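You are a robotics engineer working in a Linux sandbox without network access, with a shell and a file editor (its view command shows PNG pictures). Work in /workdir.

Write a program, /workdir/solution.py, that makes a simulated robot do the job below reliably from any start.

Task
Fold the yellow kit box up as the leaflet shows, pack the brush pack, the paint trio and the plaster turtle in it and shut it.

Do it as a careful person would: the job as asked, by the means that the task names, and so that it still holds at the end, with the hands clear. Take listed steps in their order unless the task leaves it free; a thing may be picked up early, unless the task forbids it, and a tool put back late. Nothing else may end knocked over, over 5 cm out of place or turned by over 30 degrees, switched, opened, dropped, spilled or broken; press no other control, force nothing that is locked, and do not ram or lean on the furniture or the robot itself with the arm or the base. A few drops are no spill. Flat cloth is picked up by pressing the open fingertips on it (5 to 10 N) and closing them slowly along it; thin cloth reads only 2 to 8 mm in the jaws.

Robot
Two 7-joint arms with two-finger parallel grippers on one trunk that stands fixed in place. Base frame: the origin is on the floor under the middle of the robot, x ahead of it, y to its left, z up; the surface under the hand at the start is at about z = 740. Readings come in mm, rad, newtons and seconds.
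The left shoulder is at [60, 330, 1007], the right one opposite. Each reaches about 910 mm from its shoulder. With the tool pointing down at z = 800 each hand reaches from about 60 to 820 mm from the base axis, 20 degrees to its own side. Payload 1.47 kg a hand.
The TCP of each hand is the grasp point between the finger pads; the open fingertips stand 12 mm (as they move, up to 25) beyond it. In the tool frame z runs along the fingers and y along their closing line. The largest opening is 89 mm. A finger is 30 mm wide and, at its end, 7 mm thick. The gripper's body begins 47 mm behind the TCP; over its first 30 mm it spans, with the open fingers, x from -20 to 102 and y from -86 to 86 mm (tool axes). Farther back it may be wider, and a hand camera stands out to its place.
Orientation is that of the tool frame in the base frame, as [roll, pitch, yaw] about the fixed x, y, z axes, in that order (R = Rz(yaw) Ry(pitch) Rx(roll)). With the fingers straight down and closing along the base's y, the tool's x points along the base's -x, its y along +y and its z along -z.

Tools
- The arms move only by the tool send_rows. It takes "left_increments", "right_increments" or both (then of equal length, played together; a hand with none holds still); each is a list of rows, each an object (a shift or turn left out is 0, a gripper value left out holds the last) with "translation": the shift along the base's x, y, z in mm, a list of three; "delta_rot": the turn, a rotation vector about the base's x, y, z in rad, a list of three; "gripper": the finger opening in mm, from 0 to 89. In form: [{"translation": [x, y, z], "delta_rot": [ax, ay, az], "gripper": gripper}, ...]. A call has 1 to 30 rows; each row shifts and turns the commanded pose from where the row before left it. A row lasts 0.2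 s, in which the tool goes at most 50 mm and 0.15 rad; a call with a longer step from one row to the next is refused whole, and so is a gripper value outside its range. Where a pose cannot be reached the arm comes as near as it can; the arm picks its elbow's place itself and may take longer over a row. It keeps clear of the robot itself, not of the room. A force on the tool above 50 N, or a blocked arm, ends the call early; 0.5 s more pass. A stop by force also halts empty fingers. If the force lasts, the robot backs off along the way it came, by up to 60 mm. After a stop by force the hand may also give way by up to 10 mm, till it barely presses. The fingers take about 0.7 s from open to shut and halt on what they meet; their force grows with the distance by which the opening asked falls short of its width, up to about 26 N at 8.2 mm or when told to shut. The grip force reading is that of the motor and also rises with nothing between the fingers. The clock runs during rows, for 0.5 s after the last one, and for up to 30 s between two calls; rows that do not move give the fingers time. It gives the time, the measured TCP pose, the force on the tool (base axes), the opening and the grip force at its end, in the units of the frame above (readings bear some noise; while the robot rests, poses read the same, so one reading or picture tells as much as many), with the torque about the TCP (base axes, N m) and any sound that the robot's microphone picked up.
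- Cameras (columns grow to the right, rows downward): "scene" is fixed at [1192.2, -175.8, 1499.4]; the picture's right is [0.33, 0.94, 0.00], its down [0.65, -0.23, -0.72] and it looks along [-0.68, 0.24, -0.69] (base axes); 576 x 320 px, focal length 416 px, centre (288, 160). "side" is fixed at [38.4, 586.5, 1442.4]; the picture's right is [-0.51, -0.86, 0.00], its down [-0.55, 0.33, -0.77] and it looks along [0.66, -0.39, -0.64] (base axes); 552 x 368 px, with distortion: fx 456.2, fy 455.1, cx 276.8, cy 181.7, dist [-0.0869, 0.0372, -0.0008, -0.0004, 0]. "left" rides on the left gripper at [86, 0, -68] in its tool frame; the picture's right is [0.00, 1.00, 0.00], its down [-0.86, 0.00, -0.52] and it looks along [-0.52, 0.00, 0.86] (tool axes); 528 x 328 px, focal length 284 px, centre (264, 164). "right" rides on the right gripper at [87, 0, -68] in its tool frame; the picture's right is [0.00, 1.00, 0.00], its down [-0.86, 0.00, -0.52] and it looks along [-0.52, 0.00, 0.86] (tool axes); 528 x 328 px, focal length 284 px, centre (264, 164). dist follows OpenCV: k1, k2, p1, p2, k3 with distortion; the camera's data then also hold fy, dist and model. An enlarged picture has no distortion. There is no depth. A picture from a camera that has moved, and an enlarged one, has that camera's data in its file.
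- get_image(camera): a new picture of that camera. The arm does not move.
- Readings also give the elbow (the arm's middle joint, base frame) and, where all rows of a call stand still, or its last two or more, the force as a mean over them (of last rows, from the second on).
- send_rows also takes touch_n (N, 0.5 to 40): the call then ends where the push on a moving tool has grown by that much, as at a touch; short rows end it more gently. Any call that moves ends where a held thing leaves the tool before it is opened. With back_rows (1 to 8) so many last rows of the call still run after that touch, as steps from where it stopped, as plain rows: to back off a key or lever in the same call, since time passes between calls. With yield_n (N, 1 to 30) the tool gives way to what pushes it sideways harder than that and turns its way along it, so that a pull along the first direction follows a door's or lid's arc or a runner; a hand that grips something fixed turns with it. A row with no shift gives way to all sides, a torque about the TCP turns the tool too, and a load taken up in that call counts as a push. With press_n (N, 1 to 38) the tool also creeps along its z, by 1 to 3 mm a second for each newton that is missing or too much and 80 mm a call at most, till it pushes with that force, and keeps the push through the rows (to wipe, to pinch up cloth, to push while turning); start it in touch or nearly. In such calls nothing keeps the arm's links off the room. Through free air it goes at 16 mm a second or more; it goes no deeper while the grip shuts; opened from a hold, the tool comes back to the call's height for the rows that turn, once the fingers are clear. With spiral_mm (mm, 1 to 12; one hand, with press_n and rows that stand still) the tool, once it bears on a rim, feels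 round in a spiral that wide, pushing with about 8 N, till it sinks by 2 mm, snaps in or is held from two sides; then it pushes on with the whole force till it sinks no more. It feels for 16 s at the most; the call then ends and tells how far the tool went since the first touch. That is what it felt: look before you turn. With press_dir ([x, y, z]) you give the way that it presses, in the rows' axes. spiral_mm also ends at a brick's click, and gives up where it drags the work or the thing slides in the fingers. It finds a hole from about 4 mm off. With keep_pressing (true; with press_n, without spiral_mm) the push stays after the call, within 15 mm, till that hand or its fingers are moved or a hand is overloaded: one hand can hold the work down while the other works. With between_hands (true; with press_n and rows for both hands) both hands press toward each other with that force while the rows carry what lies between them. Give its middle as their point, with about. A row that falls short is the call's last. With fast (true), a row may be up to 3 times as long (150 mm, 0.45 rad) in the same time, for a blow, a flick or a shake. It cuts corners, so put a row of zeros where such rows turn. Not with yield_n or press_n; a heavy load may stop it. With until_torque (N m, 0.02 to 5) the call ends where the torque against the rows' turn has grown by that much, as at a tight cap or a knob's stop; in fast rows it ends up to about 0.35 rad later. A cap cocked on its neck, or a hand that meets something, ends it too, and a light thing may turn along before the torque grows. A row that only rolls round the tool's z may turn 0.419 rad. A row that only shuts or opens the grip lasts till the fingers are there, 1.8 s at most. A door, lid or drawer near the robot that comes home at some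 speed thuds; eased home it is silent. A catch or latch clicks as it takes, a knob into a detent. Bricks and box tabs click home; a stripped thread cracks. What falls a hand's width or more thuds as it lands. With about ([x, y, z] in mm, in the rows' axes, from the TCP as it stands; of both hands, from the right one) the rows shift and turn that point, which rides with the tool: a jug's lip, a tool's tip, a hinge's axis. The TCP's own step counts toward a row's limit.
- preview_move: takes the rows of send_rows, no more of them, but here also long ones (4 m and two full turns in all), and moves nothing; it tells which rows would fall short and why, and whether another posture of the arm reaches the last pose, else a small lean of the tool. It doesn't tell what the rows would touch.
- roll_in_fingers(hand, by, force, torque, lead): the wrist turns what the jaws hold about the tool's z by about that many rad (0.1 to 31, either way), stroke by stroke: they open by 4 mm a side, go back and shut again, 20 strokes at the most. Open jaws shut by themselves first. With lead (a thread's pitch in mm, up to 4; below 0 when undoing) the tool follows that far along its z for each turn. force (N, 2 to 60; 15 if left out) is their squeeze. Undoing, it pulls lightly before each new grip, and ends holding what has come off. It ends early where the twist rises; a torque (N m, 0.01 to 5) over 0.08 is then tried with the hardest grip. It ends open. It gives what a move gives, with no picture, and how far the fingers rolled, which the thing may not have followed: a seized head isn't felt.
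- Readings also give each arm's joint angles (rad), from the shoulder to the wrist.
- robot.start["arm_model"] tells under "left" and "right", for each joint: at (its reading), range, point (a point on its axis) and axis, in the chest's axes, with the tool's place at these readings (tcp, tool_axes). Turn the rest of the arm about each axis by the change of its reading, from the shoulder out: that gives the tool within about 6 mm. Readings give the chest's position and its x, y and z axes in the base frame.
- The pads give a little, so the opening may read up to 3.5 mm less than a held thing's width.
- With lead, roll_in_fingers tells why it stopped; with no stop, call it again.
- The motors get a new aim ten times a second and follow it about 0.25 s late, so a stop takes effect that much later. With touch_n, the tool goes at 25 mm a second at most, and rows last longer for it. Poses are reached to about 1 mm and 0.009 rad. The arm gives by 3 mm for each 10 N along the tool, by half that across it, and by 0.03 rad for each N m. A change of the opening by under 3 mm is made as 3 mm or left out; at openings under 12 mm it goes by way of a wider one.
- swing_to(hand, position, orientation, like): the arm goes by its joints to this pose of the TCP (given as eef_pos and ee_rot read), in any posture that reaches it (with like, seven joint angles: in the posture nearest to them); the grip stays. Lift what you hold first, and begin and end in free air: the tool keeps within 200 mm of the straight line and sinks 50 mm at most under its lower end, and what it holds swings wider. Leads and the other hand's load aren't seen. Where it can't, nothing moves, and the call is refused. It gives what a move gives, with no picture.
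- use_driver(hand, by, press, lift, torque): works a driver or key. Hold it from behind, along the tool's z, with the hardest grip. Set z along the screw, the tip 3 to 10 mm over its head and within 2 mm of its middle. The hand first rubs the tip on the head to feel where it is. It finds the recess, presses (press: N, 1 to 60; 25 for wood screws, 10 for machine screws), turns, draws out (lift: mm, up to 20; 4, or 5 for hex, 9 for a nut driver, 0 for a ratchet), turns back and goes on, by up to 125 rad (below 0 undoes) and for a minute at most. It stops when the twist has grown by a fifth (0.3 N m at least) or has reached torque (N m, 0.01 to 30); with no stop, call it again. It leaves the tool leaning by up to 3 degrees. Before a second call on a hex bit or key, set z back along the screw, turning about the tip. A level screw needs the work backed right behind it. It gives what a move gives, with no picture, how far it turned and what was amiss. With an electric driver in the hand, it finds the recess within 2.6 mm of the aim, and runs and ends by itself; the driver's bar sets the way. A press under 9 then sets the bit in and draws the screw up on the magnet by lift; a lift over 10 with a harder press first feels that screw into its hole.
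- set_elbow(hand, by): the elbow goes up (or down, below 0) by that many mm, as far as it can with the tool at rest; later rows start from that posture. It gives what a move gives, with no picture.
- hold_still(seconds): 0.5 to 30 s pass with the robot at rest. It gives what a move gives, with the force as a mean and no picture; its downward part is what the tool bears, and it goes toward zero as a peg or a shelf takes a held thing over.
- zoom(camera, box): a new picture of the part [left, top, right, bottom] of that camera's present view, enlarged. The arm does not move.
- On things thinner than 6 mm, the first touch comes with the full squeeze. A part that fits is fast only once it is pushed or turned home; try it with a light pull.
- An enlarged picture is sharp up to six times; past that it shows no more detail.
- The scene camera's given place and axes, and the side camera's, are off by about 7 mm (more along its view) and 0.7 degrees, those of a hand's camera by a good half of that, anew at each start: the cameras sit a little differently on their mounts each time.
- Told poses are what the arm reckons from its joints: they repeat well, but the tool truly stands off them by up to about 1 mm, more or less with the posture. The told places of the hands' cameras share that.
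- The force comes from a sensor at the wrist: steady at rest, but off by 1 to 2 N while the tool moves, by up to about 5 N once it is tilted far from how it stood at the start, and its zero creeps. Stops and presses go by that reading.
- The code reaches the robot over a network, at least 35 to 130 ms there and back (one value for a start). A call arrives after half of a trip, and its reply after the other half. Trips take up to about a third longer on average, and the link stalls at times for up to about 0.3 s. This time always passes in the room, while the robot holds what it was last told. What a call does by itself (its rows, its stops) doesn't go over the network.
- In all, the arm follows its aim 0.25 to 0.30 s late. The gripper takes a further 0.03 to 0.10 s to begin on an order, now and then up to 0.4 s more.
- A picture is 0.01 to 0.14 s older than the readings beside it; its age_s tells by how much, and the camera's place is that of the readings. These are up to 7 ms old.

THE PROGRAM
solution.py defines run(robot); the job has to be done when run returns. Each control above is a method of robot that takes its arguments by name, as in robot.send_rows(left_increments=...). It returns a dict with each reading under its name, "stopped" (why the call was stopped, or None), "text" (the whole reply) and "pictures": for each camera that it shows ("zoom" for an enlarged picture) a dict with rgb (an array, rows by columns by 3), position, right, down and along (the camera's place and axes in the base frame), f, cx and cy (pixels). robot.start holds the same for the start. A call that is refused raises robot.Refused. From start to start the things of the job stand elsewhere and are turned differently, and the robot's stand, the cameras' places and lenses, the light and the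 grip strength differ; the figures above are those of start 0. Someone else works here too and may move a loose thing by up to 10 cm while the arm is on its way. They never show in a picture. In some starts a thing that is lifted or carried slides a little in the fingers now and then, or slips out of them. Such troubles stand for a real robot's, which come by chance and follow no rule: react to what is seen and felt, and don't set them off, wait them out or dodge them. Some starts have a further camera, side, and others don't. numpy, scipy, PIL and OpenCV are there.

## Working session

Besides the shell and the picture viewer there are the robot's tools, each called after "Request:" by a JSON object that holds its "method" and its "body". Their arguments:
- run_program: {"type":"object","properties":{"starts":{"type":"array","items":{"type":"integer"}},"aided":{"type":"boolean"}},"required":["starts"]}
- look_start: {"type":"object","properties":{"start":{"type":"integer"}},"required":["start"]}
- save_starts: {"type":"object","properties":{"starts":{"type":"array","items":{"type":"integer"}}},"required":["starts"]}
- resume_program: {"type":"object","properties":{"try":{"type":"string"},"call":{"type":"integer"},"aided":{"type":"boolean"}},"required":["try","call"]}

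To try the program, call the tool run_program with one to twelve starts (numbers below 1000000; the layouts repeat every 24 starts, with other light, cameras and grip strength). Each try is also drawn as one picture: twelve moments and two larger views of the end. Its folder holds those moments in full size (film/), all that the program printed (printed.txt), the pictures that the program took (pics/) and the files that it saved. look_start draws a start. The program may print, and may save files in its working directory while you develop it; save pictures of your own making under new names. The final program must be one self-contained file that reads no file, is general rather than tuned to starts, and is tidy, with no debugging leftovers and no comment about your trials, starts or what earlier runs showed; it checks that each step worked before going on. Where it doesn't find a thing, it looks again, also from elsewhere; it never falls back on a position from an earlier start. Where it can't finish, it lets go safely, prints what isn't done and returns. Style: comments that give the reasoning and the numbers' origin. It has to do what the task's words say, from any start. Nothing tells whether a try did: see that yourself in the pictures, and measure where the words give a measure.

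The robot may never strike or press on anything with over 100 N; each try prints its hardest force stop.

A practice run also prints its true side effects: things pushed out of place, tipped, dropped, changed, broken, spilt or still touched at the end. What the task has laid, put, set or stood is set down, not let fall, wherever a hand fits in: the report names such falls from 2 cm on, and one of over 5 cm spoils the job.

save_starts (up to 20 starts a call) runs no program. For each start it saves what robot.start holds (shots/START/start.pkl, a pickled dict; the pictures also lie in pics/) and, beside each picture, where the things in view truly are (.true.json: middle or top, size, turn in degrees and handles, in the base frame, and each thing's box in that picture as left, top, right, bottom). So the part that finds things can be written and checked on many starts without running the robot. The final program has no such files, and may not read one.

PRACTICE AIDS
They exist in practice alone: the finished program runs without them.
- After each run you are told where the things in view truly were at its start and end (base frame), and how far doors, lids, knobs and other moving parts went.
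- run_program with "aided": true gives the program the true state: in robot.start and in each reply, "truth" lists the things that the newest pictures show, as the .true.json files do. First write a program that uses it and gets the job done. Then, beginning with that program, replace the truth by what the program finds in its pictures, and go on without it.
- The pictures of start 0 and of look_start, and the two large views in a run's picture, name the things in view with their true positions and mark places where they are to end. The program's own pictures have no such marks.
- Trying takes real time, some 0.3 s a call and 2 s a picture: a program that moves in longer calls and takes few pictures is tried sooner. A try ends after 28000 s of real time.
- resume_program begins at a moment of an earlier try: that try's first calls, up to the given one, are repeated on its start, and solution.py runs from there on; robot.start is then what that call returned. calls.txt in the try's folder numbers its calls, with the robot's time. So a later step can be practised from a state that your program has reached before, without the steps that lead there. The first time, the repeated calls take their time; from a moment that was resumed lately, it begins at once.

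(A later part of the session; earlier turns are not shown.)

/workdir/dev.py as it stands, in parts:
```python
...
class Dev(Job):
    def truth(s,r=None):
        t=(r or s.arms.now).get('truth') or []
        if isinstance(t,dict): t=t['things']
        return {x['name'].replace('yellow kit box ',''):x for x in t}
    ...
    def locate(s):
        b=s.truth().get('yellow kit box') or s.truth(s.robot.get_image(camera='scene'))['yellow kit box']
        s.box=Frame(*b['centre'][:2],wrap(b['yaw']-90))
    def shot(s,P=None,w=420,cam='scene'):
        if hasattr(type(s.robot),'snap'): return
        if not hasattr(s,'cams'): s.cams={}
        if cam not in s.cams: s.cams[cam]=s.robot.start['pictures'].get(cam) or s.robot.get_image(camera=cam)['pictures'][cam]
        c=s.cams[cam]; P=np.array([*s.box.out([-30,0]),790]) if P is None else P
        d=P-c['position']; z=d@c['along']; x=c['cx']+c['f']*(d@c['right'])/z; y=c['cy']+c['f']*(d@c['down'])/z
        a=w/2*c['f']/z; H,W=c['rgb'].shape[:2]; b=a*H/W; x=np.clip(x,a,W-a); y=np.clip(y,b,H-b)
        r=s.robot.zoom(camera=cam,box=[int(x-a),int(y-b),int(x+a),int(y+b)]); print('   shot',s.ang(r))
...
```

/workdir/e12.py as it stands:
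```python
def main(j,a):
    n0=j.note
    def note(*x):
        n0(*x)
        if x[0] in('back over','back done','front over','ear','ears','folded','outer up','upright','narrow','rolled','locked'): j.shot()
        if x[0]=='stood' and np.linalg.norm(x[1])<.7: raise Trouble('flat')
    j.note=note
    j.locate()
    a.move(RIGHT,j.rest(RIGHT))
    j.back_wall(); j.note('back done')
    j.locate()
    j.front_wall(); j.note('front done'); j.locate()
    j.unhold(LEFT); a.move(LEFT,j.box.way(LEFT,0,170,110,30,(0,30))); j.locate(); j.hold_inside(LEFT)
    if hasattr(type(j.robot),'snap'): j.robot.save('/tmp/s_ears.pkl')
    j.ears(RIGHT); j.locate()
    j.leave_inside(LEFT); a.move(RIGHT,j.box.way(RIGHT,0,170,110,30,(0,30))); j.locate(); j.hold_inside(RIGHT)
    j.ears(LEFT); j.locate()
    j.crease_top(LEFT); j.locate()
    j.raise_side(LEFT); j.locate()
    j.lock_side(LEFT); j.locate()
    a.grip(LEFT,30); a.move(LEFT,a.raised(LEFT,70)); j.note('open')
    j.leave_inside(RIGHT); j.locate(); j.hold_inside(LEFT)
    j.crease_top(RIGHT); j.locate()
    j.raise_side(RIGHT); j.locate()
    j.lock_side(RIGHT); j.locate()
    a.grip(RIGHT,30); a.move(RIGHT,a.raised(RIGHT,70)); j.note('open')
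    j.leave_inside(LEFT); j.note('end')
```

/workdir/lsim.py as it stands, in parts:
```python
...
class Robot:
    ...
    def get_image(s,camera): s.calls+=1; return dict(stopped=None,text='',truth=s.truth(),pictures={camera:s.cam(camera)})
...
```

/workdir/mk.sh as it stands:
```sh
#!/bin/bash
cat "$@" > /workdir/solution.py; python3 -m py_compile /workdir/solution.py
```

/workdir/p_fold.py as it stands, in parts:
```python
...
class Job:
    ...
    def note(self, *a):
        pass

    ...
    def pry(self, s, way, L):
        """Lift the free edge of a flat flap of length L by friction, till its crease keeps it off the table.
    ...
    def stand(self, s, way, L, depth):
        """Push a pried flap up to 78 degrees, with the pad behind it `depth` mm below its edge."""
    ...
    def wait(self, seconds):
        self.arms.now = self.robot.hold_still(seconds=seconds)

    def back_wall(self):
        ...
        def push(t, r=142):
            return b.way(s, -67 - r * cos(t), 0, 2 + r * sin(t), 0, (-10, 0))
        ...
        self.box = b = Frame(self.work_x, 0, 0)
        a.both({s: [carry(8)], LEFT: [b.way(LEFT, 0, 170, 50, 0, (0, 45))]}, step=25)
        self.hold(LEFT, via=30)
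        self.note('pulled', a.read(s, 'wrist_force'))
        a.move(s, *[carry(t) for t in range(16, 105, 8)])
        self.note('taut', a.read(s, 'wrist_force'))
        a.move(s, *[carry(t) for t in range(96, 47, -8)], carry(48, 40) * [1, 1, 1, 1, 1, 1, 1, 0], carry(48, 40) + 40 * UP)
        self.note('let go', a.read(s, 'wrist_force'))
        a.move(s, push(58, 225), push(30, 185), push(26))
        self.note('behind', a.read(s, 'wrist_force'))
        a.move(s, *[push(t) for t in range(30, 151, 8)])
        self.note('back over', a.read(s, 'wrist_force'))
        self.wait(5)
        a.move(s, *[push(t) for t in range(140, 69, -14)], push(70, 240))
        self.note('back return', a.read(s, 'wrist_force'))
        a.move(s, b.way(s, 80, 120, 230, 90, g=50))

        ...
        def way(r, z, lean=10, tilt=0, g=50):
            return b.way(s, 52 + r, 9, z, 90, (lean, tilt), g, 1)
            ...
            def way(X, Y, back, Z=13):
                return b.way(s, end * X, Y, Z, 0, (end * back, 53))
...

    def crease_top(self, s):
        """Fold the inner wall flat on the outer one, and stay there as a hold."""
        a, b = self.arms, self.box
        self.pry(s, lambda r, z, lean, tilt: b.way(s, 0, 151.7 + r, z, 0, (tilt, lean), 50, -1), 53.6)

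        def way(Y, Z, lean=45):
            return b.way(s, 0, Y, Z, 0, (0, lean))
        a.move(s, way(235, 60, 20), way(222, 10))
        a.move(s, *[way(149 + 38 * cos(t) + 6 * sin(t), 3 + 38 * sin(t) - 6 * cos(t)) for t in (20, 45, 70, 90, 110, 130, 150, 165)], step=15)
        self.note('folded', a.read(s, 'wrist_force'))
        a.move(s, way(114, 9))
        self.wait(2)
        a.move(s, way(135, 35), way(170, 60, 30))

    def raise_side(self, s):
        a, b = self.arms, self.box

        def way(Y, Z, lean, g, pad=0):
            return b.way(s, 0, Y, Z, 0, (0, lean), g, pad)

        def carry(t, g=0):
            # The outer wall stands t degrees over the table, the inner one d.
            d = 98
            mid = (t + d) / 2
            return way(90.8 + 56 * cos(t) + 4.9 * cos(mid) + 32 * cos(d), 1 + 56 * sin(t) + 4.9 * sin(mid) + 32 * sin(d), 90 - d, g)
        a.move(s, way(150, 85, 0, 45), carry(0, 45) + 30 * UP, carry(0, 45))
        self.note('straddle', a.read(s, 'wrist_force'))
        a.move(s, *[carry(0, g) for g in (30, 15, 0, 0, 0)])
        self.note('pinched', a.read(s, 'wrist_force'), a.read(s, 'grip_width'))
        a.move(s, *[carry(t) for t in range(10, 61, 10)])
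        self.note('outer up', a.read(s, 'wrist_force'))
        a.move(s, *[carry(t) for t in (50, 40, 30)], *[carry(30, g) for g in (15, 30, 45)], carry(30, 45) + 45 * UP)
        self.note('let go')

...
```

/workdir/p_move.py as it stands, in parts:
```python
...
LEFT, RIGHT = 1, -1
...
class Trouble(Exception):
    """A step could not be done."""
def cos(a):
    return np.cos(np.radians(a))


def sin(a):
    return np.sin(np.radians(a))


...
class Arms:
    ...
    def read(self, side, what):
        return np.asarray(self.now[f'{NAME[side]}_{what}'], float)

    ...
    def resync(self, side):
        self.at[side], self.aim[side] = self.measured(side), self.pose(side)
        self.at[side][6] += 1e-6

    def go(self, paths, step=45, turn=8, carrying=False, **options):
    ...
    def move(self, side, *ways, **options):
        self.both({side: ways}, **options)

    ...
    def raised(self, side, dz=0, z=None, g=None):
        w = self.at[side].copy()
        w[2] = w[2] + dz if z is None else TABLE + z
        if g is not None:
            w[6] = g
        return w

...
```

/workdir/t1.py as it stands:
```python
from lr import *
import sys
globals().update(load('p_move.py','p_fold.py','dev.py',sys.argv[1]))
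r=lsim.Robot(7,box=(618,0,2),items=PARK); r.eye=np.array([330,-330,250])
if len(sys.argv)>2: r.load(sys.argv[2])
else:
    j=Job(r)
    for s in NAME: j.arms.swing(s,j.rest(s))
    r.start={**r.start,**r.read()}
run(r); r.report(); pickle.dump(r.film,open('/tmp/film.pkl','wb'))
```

```bash
cd /workdir; python3 - <<'E'
s=open('p_fold.py').read()
i=s.index("    def raise_side")
s=s[:i]+s[i:].replace("b.way(s, 0, Y, Z","b.way(s, 8, Y, Z")
open('p_fold.py','w').write(s)
s=open('e12.py').read()
s=s.replace("a.move(LEFT,a.raised(LEFT,70))","a.move(LEFT,j.box.way(LEFT,10,88,66,0,(0,0),30),j.box.way(LEFT,30,130,100,30,(0,10),30))").replace("a.move(RIGHT,a.raised(RIGHT,70))","a.move(RIGHT,j.box.way(RIGHT,10,88,66,0,(0,0),30),j.box.way(RIGHT,30,130,100,30,(0,10),30))")
s=s.replace("'back over','back done','front over','ear','ears','folded','outer up','upright','narrow','rolled','locked'","'back over','front over','ears','folded','upright','rolled','locked','end'")
open('e12.py','w').write(s)
E
./mk.sh p_move.py p_fold.py dev.py e12.py
```

```text
(no output)
```

Request:
{"method": "resume_program", "body": {"try": "017_start17", "call": 15, "aided": true}}

```text
start 17: the program ran to its end; ended at 190 s after 81 calls; force stops 1, the hardest at 50 N; side effects: kit box is still touched; kit box right inner is still touched; picture: runs/030_start17/film.png
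truly, at the start (base frame, mm): yellow kit box middle [646.0, -32.0, 741.0], turned 113.0 degrees; brush pack middle [734.0, -356.0, 748.0], turned -97.0 degrees; yellow kit box inside top [643.0, -33.0, 742.0], turned 113.0 degrees; paint trio middle [621.0, -321.0, 749.0], turned 135.0 degrees; plaster turtle middle [585.0, 272.0, 749.0], turned 16.0 degrees; yellow kit box right inner wall middle [577.0, 133.0, 741.0], turned to 0.0 degrees (shut 90.0, open 0.0); yellow kit box left lid wing middle [539.0, -189.0, 741.0], turned to 0.0 degrees (shut 90.0, open 0.0); yellow kit box tuck flap middle [430.0, -123.0, 741.0], turned to -0.0 degrees (shut 90.0, open 0.0); yellow kit box right back ear middle [531.0, 40.0, 741.0], turned to 0.0 degrees (shut 90.0, open 0.0); yellow kit box right lid wing middle [459.0, 1.0, 741.0], turned to 0.0 degrees (shut 90.0, open 0.0); yellow kit box right wall top middle [588.0, 106.0, 741.0], turned to 0.0 degrees (shut 90.0, open 0.0); yellow kit box lid middle [500.0, -94.0, 741.0], turned to -0.0 degrees (shut 90.0, open 0.0); yellow kit box right outer wall middle [600.0, 78.0, 741.0], turned to -0.0 degrees (shut 90.0, open 0.0); yellow kit box left back ear middle [618.0, -164.0, 741.0], turned to 0.0 degrees (shut 90.0, open 0.0); yellow kit box back wall middle [573.0, -63.0, 741.0], turned to -0.0 degrees (shut 90.0, open 0.0); yellow kit box right front ear middle [675.0, 101.0, 741.0], turned to -0.0 degrees (shut 90.0, open 0.0)
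truly, at the end (base frame, mm): yellow kit box middle [507.0, 4.0, 741.0], turned 88.0 degrees; brush pack middle [734.0, -356.0, 748.0], turned -97.0 degrees; yellow kit box inside top [503.0, 4.0, 742.0], turned 88.0 degrees; paint trio middle [621.0, -321.0, 749.0], turned 135.0 degrees; plaster turtle middle [585.0, 272.0, 749.0], turned 16.0 degrees; yellow kit box right inner wall middle [512.0, 139.0, 763.0], turned to 122.3 degrees (shut 90.0, open 0.0); yellow kit box left front ear middle [542.0, -87.0, 773.0], turned to 87.5 degrees (shut 90.0, open 0.0); yellow kit box right wall top middle [512.0, 153.0, 741.0], turned to 5.6 degrees (shut 90.0, open 0.0); yellow kit box right outer wall middle [511.0, 123.0, 741.0], turned to -0.0 degrees (shut 90.0, open 0.0); yellow kit box right front ear middle [548.0, 95.0, 772.0], turned to 79.9 degrees (shut 90.0, open 0.0); yellow kit box left outer wall middle [504.0, -115.0, 741.0], turned to 0.0 degrees (shut 90.0, open 0.0); yellow kit box front wall middle [567.0, 2.0, 768.0], turned to 74.2 degrees (shut 90.0, open 0.0); yellow kit box right back ear middle [443.0, 113.0, 766.0], turned to 37.2 degrees (shut 90.0, open 0.0); yellow kit box left back ear middle [434.0, -103.0, 763.0], turned to 25.1 degrees (shut 90.0, open 0.0); yellow kit box left wall top middle [503.0, -145.0, 741.0], turned to 0.1 degrees (shut 90.0, open 0.0); yellow kit box back wall middle [431.0, 6.0, 755.0], turned to 30.6 degrees (shut 90.0, open 0.0)
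truly, parts that move: yellow kit box right inner wall turns from 90 (shut) to 0 (open) degrees: 0 at the start, 0 to 122.3 on the way, 122.3 at the end; yellow kit box left lid wing turns from 90 (shut) to 0 (open) degrees: 0 at the start, 0 to 0.2 on the way, 0.2 at the end; yellow kit box tuck flap turns from 90 (shut) to 0 (open) degrees: -0 at the start, -13.1 to 77.8 on the way, 12.2 at the end; yellow kit box right back ear turns from 90 (shut) to 0 (open) degrees: 0 at the start, -0.5 to 42.9 on the way, 37.2 at the end; yellow kit box right lid wing turns from 90 (shut) to 0 (open) degrees: 0 at the start, 0 to 0.8 on the way, 0.7 at the end; yellow kit box right wall top turns from 90 (shut) to 0 (open) degrees: 0 at the start, -0.4 to 8.3 on the way, 5.6 at the end; yellow kit box lid turns from 90 (shut) to 0 (open) degrees: -0 at the start, -2.6 to 6.8 on the way, -1.3 at the end; yellow kit box right outer wall turns from 90 (shut) to 0 (open) degrees: -0 at the start, -0.3 to 0.5 on the way, -0 at the end
RT=2 Lid=5 Tk=69 box=510,2,0,0,0
59 taut [-0.8  1.4  0.2] | B=99 RT=3 Lid=7 Tk=-13 box=510,2,0,0,0
62 let go [ 0.2 -0.5 -0.2] | B=41 RT=3 Tk=16 box=510,2,0,0,0
66 behind [-0.1 -0.1  0.2] | B=21 RT=3 Lid=-3 Tk=12 box=510,2,0,0,0
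69 back over [ 0.2 -0.6  0.1] | B=28 RT=3 box=510,2,0,0,0
   shot B=28 RT=3 box=510,2,0,0,0
78 back return [ 0.2 -0.5  0.1] | B=28 RT=3 Lid=-2 Tk=12 box=510,2,0,0,0
81 back done | B=28 RT=3 Lid=-2 box=510,2,0,0,0
86 hold [-4.1  0.3 31.5] [ 0.4 -0.1  0.2] | B=30 Lid=-2 box=508,3,0,0,0
88 down 0.7178554087042812 [-0.2 -0.6  3.8] | B=30 Lid=-2 box=508,3,0,0,0
90 at edge -1.531362858250077 [ 3.  -0.1  4.8] | B=30 Lid=-2 box=508,3,0,0,0
92 lifting [5.7 0.1 3.6] | F=53 B=30 Lid=-2 box=508,3,0,0,0
99 hold [-3.5 -0.6 30.4] [-0.4  0.2 -0.2] | F=22 B=31 RT=2 box=504,6,0,1,0
102 stood [ 2.  -1.  -0.1] | F=71 B=31 RT=2 box=503,6,0,0,0
104 front over [1.8 0.5 2.4] | RFe=-2 F=139 B=31 RT=2 box=503,6,0,0,0
   shot RFe=-2 F=139 B=31 RT=2 box=503,6,0,0,0
111 front done | F=81 B=31 RT=2 box=503,6,0,0,0
119 hold [-4.1 -0.3 28.6] [ 1.3 -0.2  0.3] | F=81 B=32 box=502,7,0,1,0
126 ear -1 [-0.3 -0.2 -0.5] | LBe=25 F=81 B=38 box=502,8,0,0,0
131    let go | LBe=25 F=81 B=38 box=502,8,0,0,0
136 ear 1 [-0.5 -0.6 -0.5] | LFe=154 LBe=25 F=77 B=38 box=502,8,0,0,0
142    let go | LFe=88 LBe=25 F=76 B=38 box=503,8,0,0,0
142 ears | LFe=88 LBe=25 F=76 B=38 box=503,8,0,0,0
   shot LFe=88 LBe=25 F=76 B=38 box=503,8,0,0,0
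153 hold [-4.4 -1.1 28.8] [ 0.5 -0.5 -0. ] | LFe=88 LBe=25 F=76 B=38 box=500,9,0,1,0
158 ear -1 [ 0.2  0.2 -0.1] | LFe=88 LBe=25 RBe=43 F=76 B=26 box=506,5,0,-1,0
164    let go | LFe=88 LBe=25 RBe=41 F=76 B=28 box=506,5,0,-1,0
170 ear 1 [ 0.   0.  -0.2] | LFe=88 RFe=140 LBe=25 RBe=41 F=74 B=28 box=506,6,0,-1,0
176    let go | LFe=88 RFe=80 LBe=25 RBe=41 F=74 B=28 box=506,6,0,-1,0
176 ears | LFe=88 RFe=80 LBe=25 RBe=41 F=74 B=28 box=506,6,0,-1,0
   shot LFe=88 RFe=80 LBe=25 RBe=41 F=74 B=28 box=506,6,0,-1,0
180 down 1.1067434444272521 [-1.2  0.   4.4] | LFe=88 RFe=80 LBe=25 RBe=41 F=74 B=28 box=506,6,0,-1,0
181 at edge -0.5693955031270903 [0.2 7.  2.9] | LFe=88 RFe=80 LBe=25 RBe=41 F=74 B=28 box=506,6,0,-1,0
184 lifting [-0.9  5.2  6. ] | LFe=88 RFe=80 LBe=25 RBe=41 F=74 B=28 RT=8 RI=48 box=506,6,0,-1,0
ERR ['main:462', 'crease_top:371', 'move:148', 'both:152'] Trouble('a move was cut short (stopped in row 12 (left hand): the force on the tool passed its limit at 50 N (the readings are from after the stop); the commanded pose is now the measured one)')
```

```bash
cd /workdir; cat runs/030_start17/calls.txt | cut -c1-110 | sed -n '28,45p;76,84p'; cat sheet.py; python3 sheet.py last 3 0:6 520
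```

```text
28 50.7 s send_rows
29 52.4 s send_rows
30 53.5 s send_rows
31 54.5 s send_rows
32 55.9 s send_rows
33 58.9 s send_rows
34 61.7 s send_rows
35 65.6 s send_rows
36 69.4 s send_rows
37 69.5 s get_image
38 69.6 s zoom
39 75.2 s hold_still
40 77.7 s send_rows
41 80.7 s send_rows
42 81.8 s send_rows
43 83.4 s send_rows
44 84.3 s send_rows
45 85.7 s send_rows
76 145.0 s send_rows
77 147.3 s send_rows
78 150.3 s send_rows
79 151.3 s send_rows
80 152.7 s send_rows
81 155.7 s send_rows
82 158.5 s send_rows
83 162.1 s hold_still
84 164.4 s send_rows
import sys,glob,cv2,numpy as np,os
run=sorted(glob.glob('runs/*'),key=os.path.getmtime)[-1] if sys.argv[1]=='last' else glob.glob(f'runs/{sys.argv[1]}*')[0]
fs=[f for f in sorted(glob.glob(run+'/pics/*.png')) if not os.path.basename(f).startswith('000')]
cols=int(sys.argv[2]) if len(sys.argv)>2 else 3
if len(sys.argv)>3: fs=eval('fs['+sys.argv[3]+']') if ':' in sys.argv[3] else [fs[int(i)] for i in sys.argv[3].split(',')]
W=int(sys.argv[4]) if len(sys.argv)>4 else 520
ims=[]
for f in fs:
    im=cv2.imread(f); im=cv2.resize(im,(W,int(W*.6)),interpolation=cv2.INTER_AREA); cv2.putText(im,os.path.basename(f)[:-4],(4,14),0,.5,(0,0,255),1); ims.append(im)
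while len(ims)%cols: ims.append(ims[0]*0)
cv2.imwrite('v/a.png',np.vstack([np.hstack(ims[i:i+cols]) for i in range(0,len(ims),cols)])); print(run,len(fs))
runs/030_start17 5
```

View /workdir/runs/030_start17/film.png

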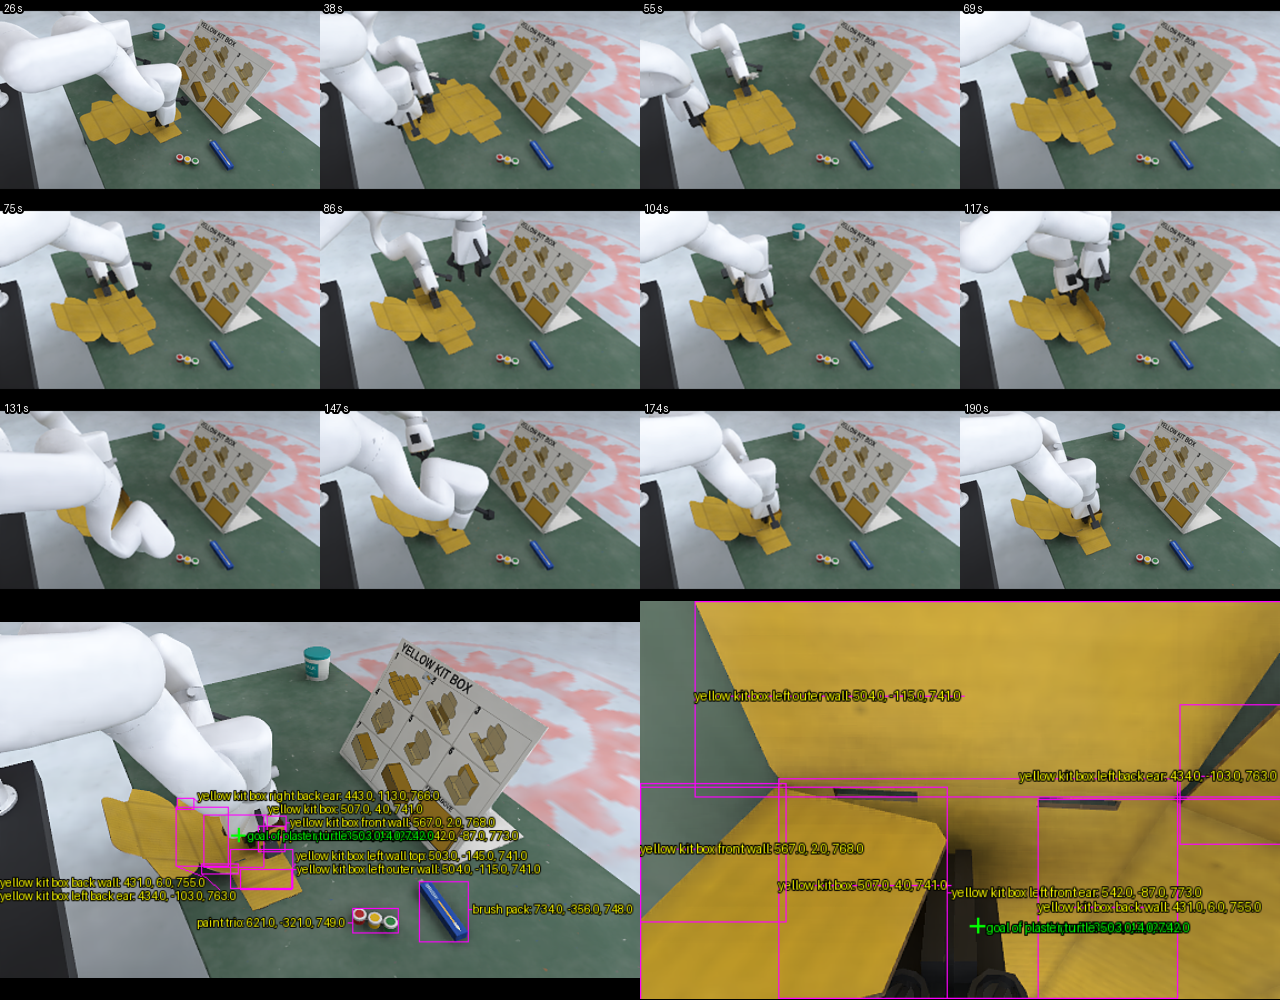

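```bash
cd /workdir; tail -9 runs/030_start17/calls.txt; cat > e13.py <<'E'
def main(j,a):
    j.locate(); b=j.box; s=LEFT
    a.at[s][6]=0; a.at[s][3]=0; a.resync(s)
    def way(Y, Z, lean=45): return b.way(s, 0, Y, Z, 0, (0, lean))
    j.note('start',a.at[s],a.read(RIGHT,'wrist_force'))
    for t in (20,45,70,90,100,108,114,120,126,132,140,150):
        ok=a.go({s:[way(149 + 38 * cos(t) + 6 * sin(t), 3 + 38 * sin(t) - 6 * cos(t))]},step=10)
        F=a.read(s,'wrist_force'); j.note(t,ok,F,a.read(s,'wrist_torque'),a.read(s,'elbow'))
        if t in (100,) or np.linalg.norm(F)>12 or not ok:
            j.robot.get_image(camera='left'); j.shot()
        if np.linalg.norm(F)>12 or not ok: break
E
./mk.sh p_move.py p_fold.py dev.py e13.py
```

```text
88 176.3 s send_rows
89 176.4 s zoom
90 178.9 s send_rows
91 179.9 s send_rows
92 181.3 s send_rows
93 183.5 s send_rows
94 184.5 s send_rows
95 186.9 s send_rows
96 190.1 s send_rows
```

Request:
{"method": "resume_program", "body": {"try": "030_start17", "call": 95, "aided": true}}

```text
start 17: the program ran to its end; ended at 189 s after 4 calls; force stops 0; side effects: kit box is still touched; kit box right inner is still touched; picture: runs/031_start17/film.png
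truly, at the start (base frame, mm): yellow kit box middle [646.0, -32.0, 741.0], turned 113.0 degrees; brush pack middle [734.0, -356.0, 748.0], turned -97.0 degrees; yellow kit box inside top [643.0, -33.0, 742.0], turned 113.0 degrees; paint trio middle [621.0, -321.0, 749.0], turned 135.0 degrees; plaster turtle middle [585.0, 272.0, 749.0], turned 16.0 degrees; yellow kit box right inner wall middle [577.0, 133.0, 741.0], turned to 0.0 degrees (shut 90.0, open 0.0); yellow kit box left lid wing middle [539.0, -189.0, 741.0], turned to 0.0 degrees (shut 90.0, open 0.0); yellow kit box tuck flap middle [430.0, -123.0, 741.0], turned to -0.0 degrees (shut 90.0, open 0.0); yellow kit box right back ear middle [531.0, 40.0, 741.0], turned to 0.0 degrees (shut 90.0, open 0.0); yellow kit box right lid wing middle [459.0, 1.0, 741.0], turned to 0.0 degrees (shut 90.0, open 0.0); yellow kit box right wall top middle [588.0, 106.0, 741.0], turned to 0.0 degrees (shut 90.0, open 0.0); yellow kit box lid middle [500.0, -94.0, 741.0], turned to -0.0 degrees (shut 90.0, open 0.0); yellow kit box right outer wall middle [600.0, 78.0, 741.0], turned to -0.0 degrees (shut 90.0, open 0.0); yellow kit box left back ear middle [618.0, -164.0, 741.0], turned to 0.0 degrees (shut 90.0, open 0.0); yellow kit box back wall middle [573.0, -63.0, 741.0], turned to -0.0 degrees (shut 90.0, open 0.0); yellow kit box right front ear middle [675.0, 101.0, 741.0], turned to -0.0 degrees (shut 90.0, open 0.0)
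truly, at the end (base frame, mm): yellow kit box middle [506.0, 6.0, 741.0], turned 89.0 degrees; brush pack middle [734.0, -356.0, 748.0], turned -97.0 degrees; yellow kit box inside top [502.0, 6.0, 742.0], turned 89.0 degrees; paint trio middle [621.0, -321.0, 749.0], turned 135.0 degrees; plaster turtle middle [585.0, 272.0, 749.0], turned 16.0 degrees; yellow kit box right inner wall middle [510.0, 182.0, 752.0], turned to 26.1 degrees (shut 90.0, open 0.0); yellow kit box left front ear middle [542.0, -85.0, 772.0], turned to 87.5 degrees (shut 90.0, open 0.0); yellow kit box left outer wall middle [504.0, -113.0, 741.0], turned to 0.0 degrees (shut 90.0, open 0.0); yellow kit box right wall top middle [510.0, 155.0, 741.0], turned to -1.2 degrees (shut 90.0, open 0.0); yellow kit box front wall middle [566.0, 4.0, 768.0], turned to 74.2 degrees (shut 90.0, open 0.0); yellow kit box left back ear middle [433.0, -102.0, 762.0], turned to 25.1 degrees (shut 90.0, open 0.0); yellow kit box left wall top middle [503.0, -144.0, 741.0], turned to 0.1 degrees (shut 90.0, open 0.0); yellow kit box back wall middle [430.0, 7.0, 754.0], turned to 28.5 degrees (shut 90.0, open 0.0); yellow kit box right outer wall middle [509.0, 125.0, 741.0], turned to -0.1 degrees (shut 90.0, open 0.0); yellow kit box left inner wall middle [502.0, -174.0, 741.0], turned to -0.0 degrees (shut 90.0, open 0.0); yellow kit box right front ear middle [546.0, 97.0, 772.0], turned to 80.0 degrees (shut 90.0, open 0.0)
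truly, parts that move: yellow kit box right inner wall turns from 90 (shut) to 0 (open) degrees: 0 at the start, 0 to 48.3 on the way, 26.1 at the end; yellow kit box left lid wing turns from 90 (shut) to 0 (open) degrees: 0 at the start, 0 to 0.2 on the way, 0.2 at the end; yellow kit box tuck flap turns from 90 (shut) to 0 (open) degrees: -0 at the start, -13.1 to 77.8 on the way, 12.2 at the end; yellow kit box right back ear turns from 90 (shut) to 0 (open) degrees: 0 at the start, -0.5 to 42.9 on the way, 40.8 at the end; yellow kit box right lid wing turns from 90 (shut) to 0 (open) degrees: 0 at the start, 0 to 0.8 on the way, 0.7 at the end; yellow kit box right wall top turns from 90 (shut) to 0 (open) degrees: 0 at the start, -1.2 to 8.3 on the way, -1.2 at the end; yellow kit box lid turns from 90 (shut) to 0 (open) degrees: -0 at the start, -2.6 to 6.8 on the way, -1.3 at the end; yellow kit box right outer wall turns from 90 (shut) to 0 (open) degrees: -0 at the start, -0.3 to 0.5 on the way, -0.1 at the end
187 start [510.6 228.  750.6  -1.5   0.7  44.7   0.    0. ] [-1.6 -5.6 30. ] | LFe=88 LBe=25 RBe=41 F=74 B=28 RI=19 box=506,6,0,-1,0
188 20 True [-3.7 18.4  8.3] [-0.1  0.  -0.2] [ 232.1  348.  1250. ] | LFe=88 RFe=80 LBe=25 F=74 B=28 RI=26 box=506,6,0,-1,0
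   shot LFe=88 RFe=80 LBe=25 F=74 B=28 RI=26 box=506,6,0,-1,0
```

```bash
cd /workdir; cat > e13.py <<'E'
def main(j,a):
    j.locate(); b=j.box; s=LEFT
    a.at[s][6]=50; a.at[s][3]=0; a.at[s][7]=-1; a.resync(s)
    def way(r, z, lean, tilt=0, g=50): return b.way(s, 0, 151.7 + r, z, 0, (tilt, lean), g, -1)
    j.note('start',a.at[s],a.read(RIGHT,'wrist_force'))
    j.stand(s,way,53.6,11)
    for t in (90,100,110,120,128,136,144,150,156,162,168,174):
        ok=a.go({s:[way(42 * cos(t) + sin(t), 1 + 42 * sin(t) - cos(t),20,0,22)]},step=10)
        F=a.read(s,'wrist_force'); j.note(t,ok,F)
        if np.linalg.norm(F)>25 or not ok: break
    j.robot.get_image(camera='left')
    j.wait(2)
    a.move(s,way(-20,36,20,0,22),way(10,44,20,0,22),way(40,60,20,0,22)); j.note('off')
    j.robot.get_image(camera='left')
E
./mk.sh p_move.py p_fold.py dev.py e13.py
```

```text
(no output)
```

Request:
{"method": "resume_program", "body": {"try": "030_start17", "call": 94, "aided": true}}

```text
start 17: the program ran to its end; ended at 198 s after 13 calls; force stops 0; side effects: kit box is still touched; picture: runs/032_start17/film.png
truly, at the start (base frame, mm): yellow kit box middle [646.0, -32.0, 741.0], turned 113.0 degrees; brush pack middle [734.0, -356.0, 748.0], turned -97.0 degrees; yellow kit box inside top [643.0, -33.0, 742.0], turned 113.0 degrees; paint trio middle [621.0, -321.0, 749.0], turned 135.0 degrees; plaster turtle middle [585.0, 272.0, 749.0], turned 16.0 degrees; yellow kit box right inner wall middle [577.0, 133.0, 741.0], turned to 0.0 degrees (shut 90.0, open 0.0); yellow kit box left lid wing middle [539.0, -189.0, 741.0], turned to 0.0 degrees (shut 90.0, open 0.0); yellow kit box tuck flap middle [430.0, -123.0, 741.0], turned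 to -0.0 degrees (shut 90.0, open 0.0); yellow kit box right back ear middle [531.0, 40.0, 741.0], turned to 0.0 degrees (shut 90.0, open 0.0); yellow kit box right lid wing middle [459.0, 1.0, 741.0], turned to 0.0 degrees (shut 90.0, open 0.0); yellow kit box right wall top middle [588.0, 106.0, 741.0], turned to 0.0 degrees (shut 90.0, open 0.0); yellow kit box lid middle [500.0, -94.0, 741.0], turned to -0.0 degrees (shut 90.0, open 0.0); yellow kit box right outer wall middle [600.0, 78.0, 741.0], turned to -0.0 degrees (shut 90.0, open 0.0); yellow kit box left back ear middle [618.0, -164.0, 741.0], turned to 0.0 degrees (shut 90.0, open 0.0); yellow kit box back wall middle [573.0, -63.0, 741.0], turned to -0.0 degrees (shut 90.0, open 0.0); yellow kit box right front ear middle [675.0, 101.0, 741.0], turned to -0.0 degrees (shut 90.0, open 0.0)
truly, at the end (base frame, mm): yellow kit box middle [506.0, 5.0, 741.0], turned 89.0 degrees; brush pack middle [734.0, -356.0, 748.0], turned -97.0 degrees; yellow kit box inside top [502.0, 5.0, 742.0], turned 89.0 degrees; paint trio middle [621.0, -321.0, 749.0], turned 135.0 degrees; plaster turtle middle [585.0, 272.0, 749.0], turned 16.0 degrees; yellow kit box left front ear middle [542.0, -85.0, 772.0], turned to 87.5 degrees (shut 90.0, open 0.0); yellow kit box right inner wall middle [510.0, 166.0, 768.0], turned to 68.7 degrees (shut 90.0, open 0.0); yellow kit box left outer wall middle [504.0, -114.0, 741.0], turned to 0.0 degrees (shut 90.0, open 0.0); yellow kit box front wall middle [566.0, 4.0, 768.0], turned to 74.2 degrees (shut 90.0, open 0.0); yellow kit box left back ear middle [433.0, -102.0, 762.0], turned to 25.1 degrees (shut 90.0, open 0.0); yellow kit box right wall top middle [510.0, 155.0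, 742.0], turned to 1.3 degrees (shut 90.0, open 0.0); yellow kit box left wall top middle [503.0, -144.0, 741.0], turned to 0.1 degrees (shut 90.0, open 0.0); yellow kit box back wall middle [430.0, 7.0, 754.0], turned to 28.0 degrees (shut 90.0, open 0.0); yellow kit box right outer wall middle [509.0, 124.0, 741.0], turned to 0.9 degrees (shut 90.0, open 0.0); yellow kit box right front ear middle [546.0, 97.0, 772.0], turned to 80.0 degrees (shut 90.0, open 0.0); yellow kit box right back ear middle [440.0, 114.0, 765.0], turned to 36.5 degrees (shut 90.0, open 0.0)
truly, parts that move: yellow kit box right inner wall turns from 90 (shut) to 0 (open) degrees: 0 at the start, 0 to 121.5 on the way, 68.7 at the end; yellow kit box left lid wing turns from 90 (shut) to 0 (open) degrees: 0 at the start, 0 to 0.2 on the way, 0.2 at the end; yellow kit box tuck flap turns from 90 (shut) to 0 (open) degrees: -0 at the start, -13.1 to 77.8 on the way, 12.2 at the end; yellow kit box right back ear turns from 90 (shut) to 0 (open) degrees: 0 at the start, -0.5 to 42.9 on the way, 36.5 at the end; yellow kit box right lid wing turns from 90 (shut) to 0 (open) degrees: 0 at the start, 0 to 0.8 on the way, 0.7 at the end; yellow kit box right wall top turns from 90 (shut) to 0 (open) degrees: 0 at the start, -0.4 to 12.9 on the way, 1.3 at the end; yellow kit box lid turns from 90 (shut) to 0 (open) degrees: -0 at the start, -2.6 to 6.8 on the way, -1.3 at the end; yellow kit box right outer wall turns from 90 (shut) to 0 (open) degrees: -0 at the start, -0.3 to 9.2 on the way, 0.9 at the end
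184 start [510.4 221.4 779.2  -1.2  17.9   3.6  50.   -1. ] [-1.1 -4.9 30.1] | LFe=88 RFe=80 LBe=25 RBe=41 F=74 B=28 RI=19 box=506,6,0,-1,0
187 stood [0.1 0.8 0.2] | LFe=88 RFe=80 LBe=25 RBe=41 F=74 B=28 RO=9 RT=13 RI=52 box=506,6,0,-1,0
189 90 True [-0.5  1.7  0.5] | LFe=88 RFe=80 LBe=25 RBe=41 F=74 B=28 RO=8 RT=12 RI=66 box=506,6,0,-1,0
189 100 True [0.4 0.7 0.5] | LFe=88 RFe=80 LBe=25 RBe=41 F=74 B=28 RO=8 RT=12 RI=78 box=506,6,0,-1,0
190 110 True [0.  1.1 0. ] | LFe=88 RFe=80 LBe=25 RBe=41 F=74 B=28 RO=8 RT=12 RI=92 box=506,6,0,-1,0
191 120 True [0.  1.3 0. ] | LFe=88 RFe=80 LBe=25 RBe=41 F=74 B=28 RO=9 RT=12 RI=105 box=506,6,0,-1,0
192 128 True [-0.3  2.3  1.2] | LFe=88 RFe=80 LBe=25 RBe=40 F=74 B=28 RO=8 RT=12 RI=116 box=506,6,0,-1,0
193 136 True [-2.8  8.7  5.4] | LFe=88 RFe=80 LBe=25 RBe=38 F=74 B=30 RO=6 RT=12 RI=116 box=506,6,0,-1,0
193 144 True [-5.1 15.9  9.8] | LFe=88 RFe=80 LBe=25 RBe=33 F=74 B=32 RO=2 RT=12 RI=117 box=506,6,0,-1,0
194 150 True [-6.9 19.9 14.8] | LFe=88 RFe=80 LBe=25 RBe=31 F=74 B=34 RT=8 RI=121 box=506,6,0,-1,0
198 off | LFe=88 RFe=80 LBe=25 RBe=36 F=74 B=28 RI=69 box=506,5,0,-1,0
```

```bash
cd /workdir; python3 - <<'E'
s=open('p_fold.py').read()
s=s.replace("a.move(s, push(58, 225), push(30, 185), push(26))","a.move(s, push(50, 255), push(30, 215), push(30))")
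s=s.replace("push(t) for t in range(30, 151, 8)","push(t) for t in range(38, 151, 8)")
i=s.index("    def crease_top"); k=s.index("    def raise_side")
s=s[:i]+'''    def crease_top(self, s):
        """Fold the inner wall right over on the outer one."""
        a, b = self.arms, self.box

        def way(r, z, lean=20, tilt=0, g=50):
            return b.way(s, 0, 151.7 + r, z, 0, (tilt, lean), g, -1)
        self.pry(s, way, 53.6)
        self.stand(s, way, 53.6, 11)
        for t in (90,110,130,145,155,165,172):
            a.move(s, way(42 * cos(t) + sin(t), 1 + 42 * sin(t) - cos(t), g=22), step=15)
            self.note(t, a.read(s, 'wrist_force'))
            if np.linalg.norm(a.read(s, 'wrist_force')) > 8: break
        self.note('folded', a.read(s, 'wrist_force'))
        self.wait(2)
        a.move(s, way(-25, 32, g=22), way(5, 44, g=22), way(45, 50, g=22), way(45, 80, g=22))

'''+s[k:]
open('p_fold.py','w').write(s)
s=open('e12.py').read()
s=s.replace("    j.note=note\n","        if x[0]=='back done' and j.truth().get('back wall',{'now':90})['now']<70: raise Trouble('back')\n    j.note=note\n")
open('e12.py','w').write(s)
E
python3 t1.py e12.py | cut -c1-170 | sed -n '9,14p;38,56p;$p'; ./mk.sh p_move.py p_fold.py dev.py e12.py
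```

```text
35 taut [-0.3 -2.   3.6] | B=101 Lid=4 Tk=-12 box=510,-3,0,0,0.1
38 let go [ 0.1 -0.2 -0.2] | B=44 Tk=29 box=510,-3,0,0,0.1
42 behind [ 0.   0.1 -0.1] | B=46 Tk=29 box=510,-3,-0,0,0.1
45 back over [-0.2 -0.3  0.8] | LBe=-2 RBe=-2 B=144 Lid=9 Tk=29 box=510,-4,0,0,0.1
52 back return [ 0.2 -0.2  0. ] | B=83 Tk=29 box=510,-4,0,0,0.1
55 back done | B=83 Tk=29 box=510,-4,0,0,0.1
149 stood [-0.1  1.2  0.5] | LFe=91 RFe=89 LBe=90 RBe=90 F=79 B=84 RO=7 RT=11 RI=56 Tk=29 box=498,-5,-0,-4,0.1
150 90 [0.5 1.5 0.2] | LFe=91 RFe=89 LBe=90 RBe=90 F=79 B=84 RO=7 RT=10 RI=68 Tk=29 box=498,-5,-0,-4,0.1
151 110 [0.5 1.6 0.3] | LFe=91 RFe=89 LBe=90 RBe=90 F=79 B=84 RO=6 RT=10 RI=93 Tk=29 box=498,-5,-0,-4,0.1
152 130 [0.4 1.7 0.8] | LFe=91 RFe=89 LBe=90 RBe=90 F=79 B=84 RO=5 RT=17 RI=111 Tk=29 box=498,-5,-0,-4,0.1
152 145 [-0.1  1.   1. ] | LFe=91 RFe=89 LBe=90 RBe=90 F=79 B=84 RT=35 RI=110 Tk=29 box=498,-5,-0,-5,0.0
153 155 [-0.4  0.1  1.5] | LFe=91 RFe=92 LBe=90 RBe=91 F=79 B=84 RT=45 RI=112 Tk=29 box=498,-5,-0,-5,0.1
154 165 [-0.1 -0.6  2.2] | LFe=91 RFe=95 LBe=90 RBe=96 F=79 B=84 RT=58 RI=111 Tk=29 box=498,-5,-0,-5,0.1
154 172 [ 0.1 -0.3  1.9] | LFe=91 RFe=97 LBe=90 RBe=97 F=79 B=84 RT=69 RI=110 Tk=29 box=498,-5,-0,-5,0.1
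154 folded [ 0.1 -0.3  1.9] | LFe=91 RFe=97 LBe=90 RBe=97 F=79 B=84 RT=69 RI=110 Tk=29 box=498,-5,-0,-5,0.1
159 straddle [-0.2 -0.1  0.3] | LFe=91 RFe=89 LBe=90 RBe=90 F=79 B=84 RT=36 RI=63 Tk=29 box=498,-5,-0,-5,0.1
161 pinched [-0.2  0.1  1.6] 1.435782108704328 | LFe=91 RFe=89 LBe=90 RBe=90 F=79 B=84 RT=34 RI=64 Tk=29 box=498,-5,-0,-5,0.1
163 outer up [1.  7.2 8.5] | LFe=91 RFe=89 LBe=90 RBe=90 F=79 B=84 RO=58 RT=18 RI=22 Tk=29 box=498,-5,-0,-5,0.1
164 let go | LFe=91 RFe=89 LBe=90 RBe=90 F=79 B=84 RO=25 RT=36 RI=63 Tk=29 box=498,-5,-0,-5,0.1
167 behind [-0.2  0.1 -0.1] | LFe=91 RFe=89 LBe=90 RBe=90 F=79 B=84 RO=26 RT=36 RI=63 Tk=29 box=499,-5,-0,-5,0.0
169 upright [0.1 0.8 0.9] | LFe=91 RFe=89 LBe=90 RBe=90 F=79 B=84 RO=89 RT=36 RI=64 Tk=29 box=499,-5,-0,-5,0.1
170 narrow [0.3 1.1 0.7] | LFe=91 RFe=89 LBe=90 RBe=90 F=79 B=84 RO=89 RT=36 RI=64 Tk=29 box=499,-5,-0,-5,0.1
171 rolled [0.1 0.6 1. ] | LFe=91 RFe=91 LBe=90 RBe=90 F=79 B=84 RO=90 RT=53 RI=94 Tk=29 box=499,-5,-0,-5,0.1
173 locked [ 0.1 -4.2  0. ] 6.174811476536283 | LFe=91 RFe=90 LBe=90 RBe=89 F=81 B=84 RO=89 RT=83 RI=98 Tk=29 box=499,-5,-0,-5,0.1
175 open | LFe=91 RFe=89 LBe=90 RBe=89 F=82 B=84 RO=88 RT=83 RI=87 Tk=29 box=499,-5,0,-5,0.1
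t=222 calls=132 pics=0 maxF=42 minarm=(np.float64(22.65500611770267), 'lump', 'body', 47) hits= {('right body', 'tuck flap'): np.float64(0.8), ('left body', 'tuck flap'):
```

Request:
{"method": "resume_program", "body": {"try": "017_start17", "call": 15, "aided": true}}

```text
start 17: the program ran to its end; ended at 285 s after 145 calls; force stops 0; side effects: none; picture: runs/033_start17/film.png
truly, at the start (base frame, mm): yellow kit box middle [646.0, -32.0, 741.0], turned 113.0 degrees; brush pack middle [734.0, -356.0, 748.0], turned -97.0 degrees; yellow kit box inside top [643.0, -33.0, 742.0], turned 113.0 degrees; paint trio middle [621.0, -321.0, 749.0], turned 135.0 degrees; plaster turtle middle [585.0, 272.0, 749.0], turned 16.0 degrees; yellow kit box right inner wall middle [577.0, 133.0, 741.0], turned to 0.0 degrees (shut 90.0, open 0.0); yellow kit box left lid wing middle [539.0, -189.0, 741.0], turned to 0.0 degrees (shut 90.0, open 0.0); yellow kit box tuck flap middle [430.0, -123.0, 741.0], turned to -0.0 degrees (shut 90.0, open 0.0); yellow kit box right back ear middle [531.0, 40.0, 741.0], turned to 0.0 degrees (shut 90.0, open 0.0); yellow kit box right lid wing middle [459.0, 1.0, 741.0], turned to 0.0 degrees (shut 90.0, open 0.0); yellow kit box right wall top middle [588.0, 106.0, 741.0], turned to 0.0 degrees (shut 90.0, open 0.0); yellow kit box lid middle [500.0, -94.0, 741.0], turned to -0.0 degrees (shut 90.0, open 0.0); yellow kit box right outer wall middle [600.0, 78.0, 741.0], turned to -0.0 degrees (shut 90.0, open 0.0); yellow kit box left back ear middle [618.0, -164.0, 741.0], turned to 0.0 degrees (shut 90.0, open 0.0); yellow kit box back wall middle [573.0, -63.0, 741.0], turned to -0.0 degrees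 (shut 90.0, open 0.0); yellow kit box right front ear middle [675.0, 101.0, 741.0], turned to -0.0 degrees (shut 90.0, open 0.0)
truly, at the end (base frame, mm): yellow kit box middle [498.0, 6.0, 741.0], turned 91.0 degrees; brush pack middle [734.0, -356.0, 748.0], turned -97.0 degrees; yellow kit box inside top [494.0, 6.0, 742.0], turned 91.0 degrees; paint trio middle [621.0, -321.0, 749.0], turned 135.0 degrees; plaster turtle middle [585.0, 272.0, 749.0], turned 16.0 degrees; yellow kit box left inner wall middle [499.0, -101.0, 802.0], turned to 84.2 degrees (shut 90.0, open 0.0); yellow kit box left wall top middle [500.0, -122.0, 785.0], turned to 13.7 degrees (shut 90.0, open 0.0); yellow kit box left front ear middle [535.0, -83.0, 772.0], turned to 86.8 degrees (shut 90.0, open 0.0); yellow kit box left outer wall middle [499.0, -103.0, 762.0], turned to 48.6 degrees (shut 90.0, open 0.0); yellow kit box right inner wall middle [496.0, 122.0, 799.0], turned to 85.6 degrees (shut 90.0, open 0.0); yellow kit box right wall top middle [496.0, 141.0, 779.0], turned to 14.7 degrees (shut 90.0, open 0.0); yellow kit box left lid wing middle [417.0, -98.0, 845.0], turned to 0.2 degrees (shut 90.0, open 0.0); yellow kit box left back ear middle [461.0, -84.0, 773.0], turned to 86.0 degrees (shut 90.0, open 0.0); yellow kit box right front ear middle [533.0, 97.0, 772.0], turned to 86.8 degrees (shut 90.0, open 0.0); yellow kit box right outer wall middle [496.0, 119.0, 759.0], turned to 40.2 degrees (shut 90.0, open 0.0); yellow kit box right lid wing middle [414.0, 109.0, 845.0], turned to 0.7 degrees (shut 90.0, open 0.0)
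truly, parts that move: yellow kit box right inner wall turns from 90 (shut) to 0 (open) degrees: 0 at the start, 0 to 156.3 on the way, 85.6 at the end; yellow kit box left lid wing turns from 90 (shut) to 0 (open) degrees: 0 at the start, 0 to 0.2 on the way, 0.2 at the end; yellow kit box tuck flap turns from 90 (shut) to 0 (open) degrees: -0 at the start, -13.1 to 77.8 on the way, 13.7 at the end; yellow kit box right back ear turns from 90 (shut) to 0 (open) degrees: 0 at the start, -5.2 to 154.7 on the way, 86 at the end; yellow kit box right lid wing turns from 90 (shut) to 0 (open) degrees: 0 at the start, 0 to 0.8 on the way, 0.7 at the end; yellow kit box right wall top turns from 90 (shut) to 0 (open) degrees: 0 at the start, -0.3 to 34.3 on the way, 14.7 at the end; yellow kit box lid turns from 90 (shut) to 0 (open) degrees: -0 at the start, -0 to 14 on the way, 0.2 at the end; yellow kit box right outer wall turns from 90 (shut) to 0 (open) degrees: -0 at the start, -0.2 to 90 on the way, 40.2 at the end
[ 0.1 -1.   0.5] | LFe=87 RFe=87 LBe=88 RBe=86 F=76 LO=9 LT=12 LI=65 RO=40 RT=15 RI=97 box=500,4,0,0,0
249 110 [ 0.4 -1.4 -0.3] | LFe=87 RFe=87 LBe=88 RBe=86 F=76 LO=8 LT=13 LI=92 RO=40 RT=15 RI=97 box=500,4,0,0,0
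250 130 [-0.4 -1.1  0.2] | LFe=87 RFe=87 LBe=88 RBe=86 F=76 LO=8 LT=12 LI=119 RO=40 RT=15 RI=97 box=500,4,0,0,0
251 145 [ 0.  -1.2  0.2] | LFe=88 RFe=87 LBe=88 RBe=86 F=76 LO=3 LT=10 LI=137 RO=40 RT=15 RI=97 box=500,4,0,0,0
252 155 [ 0.  -0.7  0.5] | LFe=92 RFe=87 LBe=93 RBe=86 F=76 LT=9 LI=147 RO=40 RT=15 RI=97 box=500,4,0,0,0
253 165 [-0.2 -0.8  1. ] | LFe=96 RFe=87 LBe=96 RBe=86 F=76 LT=11 LI=156 RO=40 RT=15 RI=97 box=500,4,0,0,0
254 172 [ 0.  -0.5  1.6] | LFe=97 RFe=87 LBe=98 RBe=86 F=76 LT=20 LI=156 RO=40 RT=15 RI=97 box=501,4,0,0,0
254 folded [ 0.  -0.5  1.6] | LFe=97 RFe=87 LBe=98 RBe=86 F=76 LT=20 LI=156 RO=40 RT=15 RI=97 box=501,4,0,0,0
   shot LFe=97 RFe=87 LBe=98 RBe=86 F=76 LT=20 LI=156 RO=40 RT=15 RI=97 box=501,4,0,0,0
261 straddle [ 0.1 -0.1 -0.1] | LFe=87 RFe=87 LBe=88 RBe=86 F=76 LT=5 LI=78 RO=40 RT=15 RI=97 box=501,4,0,0,0
263 pinched [-2.2 -1.7  1.3] 2.0 | LFe=87 RFe=87 LBe=88 RBe=86 F=76 LT=6 LI=92 RO=40 RT=15 RI=97 box=501,4,0,0,0
265 outer up [-2.7 -3.4  3.4] | LFe=87 RFe=87 RBe=86 F=76 B=73 LO=58 LT=4 LI=36 RO=40 RT=15 RI=97 box=501,4,0,0,0
267 let go | LFe=87 RFe=87 RBe=86 F=76 B=73 LT=6 LI=65 RO=41 RT=15 RI=97 box=501,4,0,0,0
269 behind [ 0.  -0.1 -0.6] | LFe=87 RFe=87 LBe=88 RBe=86 F=76 LO=26 LT=6 LI=65 RO=41 RT=15 RI=97 box=501,4,0,0,0
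272 upright [ 0.5 -1.  -0.3] | LFe=89 RFe=87 LBe=89 RBe=86 F=76 LO=88 LT=6 LI=67 RO=41 RT=15 RI=97 box=501,4,0,0,0
   shot LFe=89 RFe=87 LBe=89 RBe=86 F=76 LO=88 LT=6 LI=67 RO=41 RT=15 RI=97 box=501,4,0,0,0
273 narrow [-0.3 -0.5  0.3] | LFe=89 RFe=87 LBe=89 RBe=86 F=76 LO=88 LT=6 LI=71 RO=41 RT=15 RI=97 box=501,4,0,0,0
275 rolled [ 0.  -0.3  5.2] | LFe=91 RFe=87 LBe=90 RBe=86 F=76 LO=90 LT=20 LI=121 RO=41 RT=15 RI=97 box=501,4,0,0,0
   shot LFe=91 RFe=87 LBe=90 RBe=86 F=76 LO=90 LT=20 LI=121 RO=41 RT=15 RI=97 box=501,4,0,0,0
278 locked [-0.5  5.1  9.8] 18.0 | LFe=90 RFe=87 LBe=89 RBe=86 F=76 LO=90 LT=35 LI=120 RO=41 RT=15 RI=97 box=501,4,0,0,0
   shot LFe=90 RFe=87 LBe=89 RBe=86 F=76 LO=90 LT=36 LI=120 RO=41 RT=15 RI=97 box=501,4,0,0,0
281 open | LFe=87 RFe=87 RBe=86 F=76 B=74 LO=49 LT=14 LI=84 RO=41 RT=15 RI=97 box=501,4,0,0,0
285 end | LFe=87 RFe=87 LBe=86 LO=49 LT=14 LI=84 RO=40 RT=15 RI=86 box=498,6,0,1,0
   shot LFe=87 RFe=87 LBe=86 LO=49 LT=14 LI=84 RO=40 RT=15 RI=86 box=498,6,0,1,0
```

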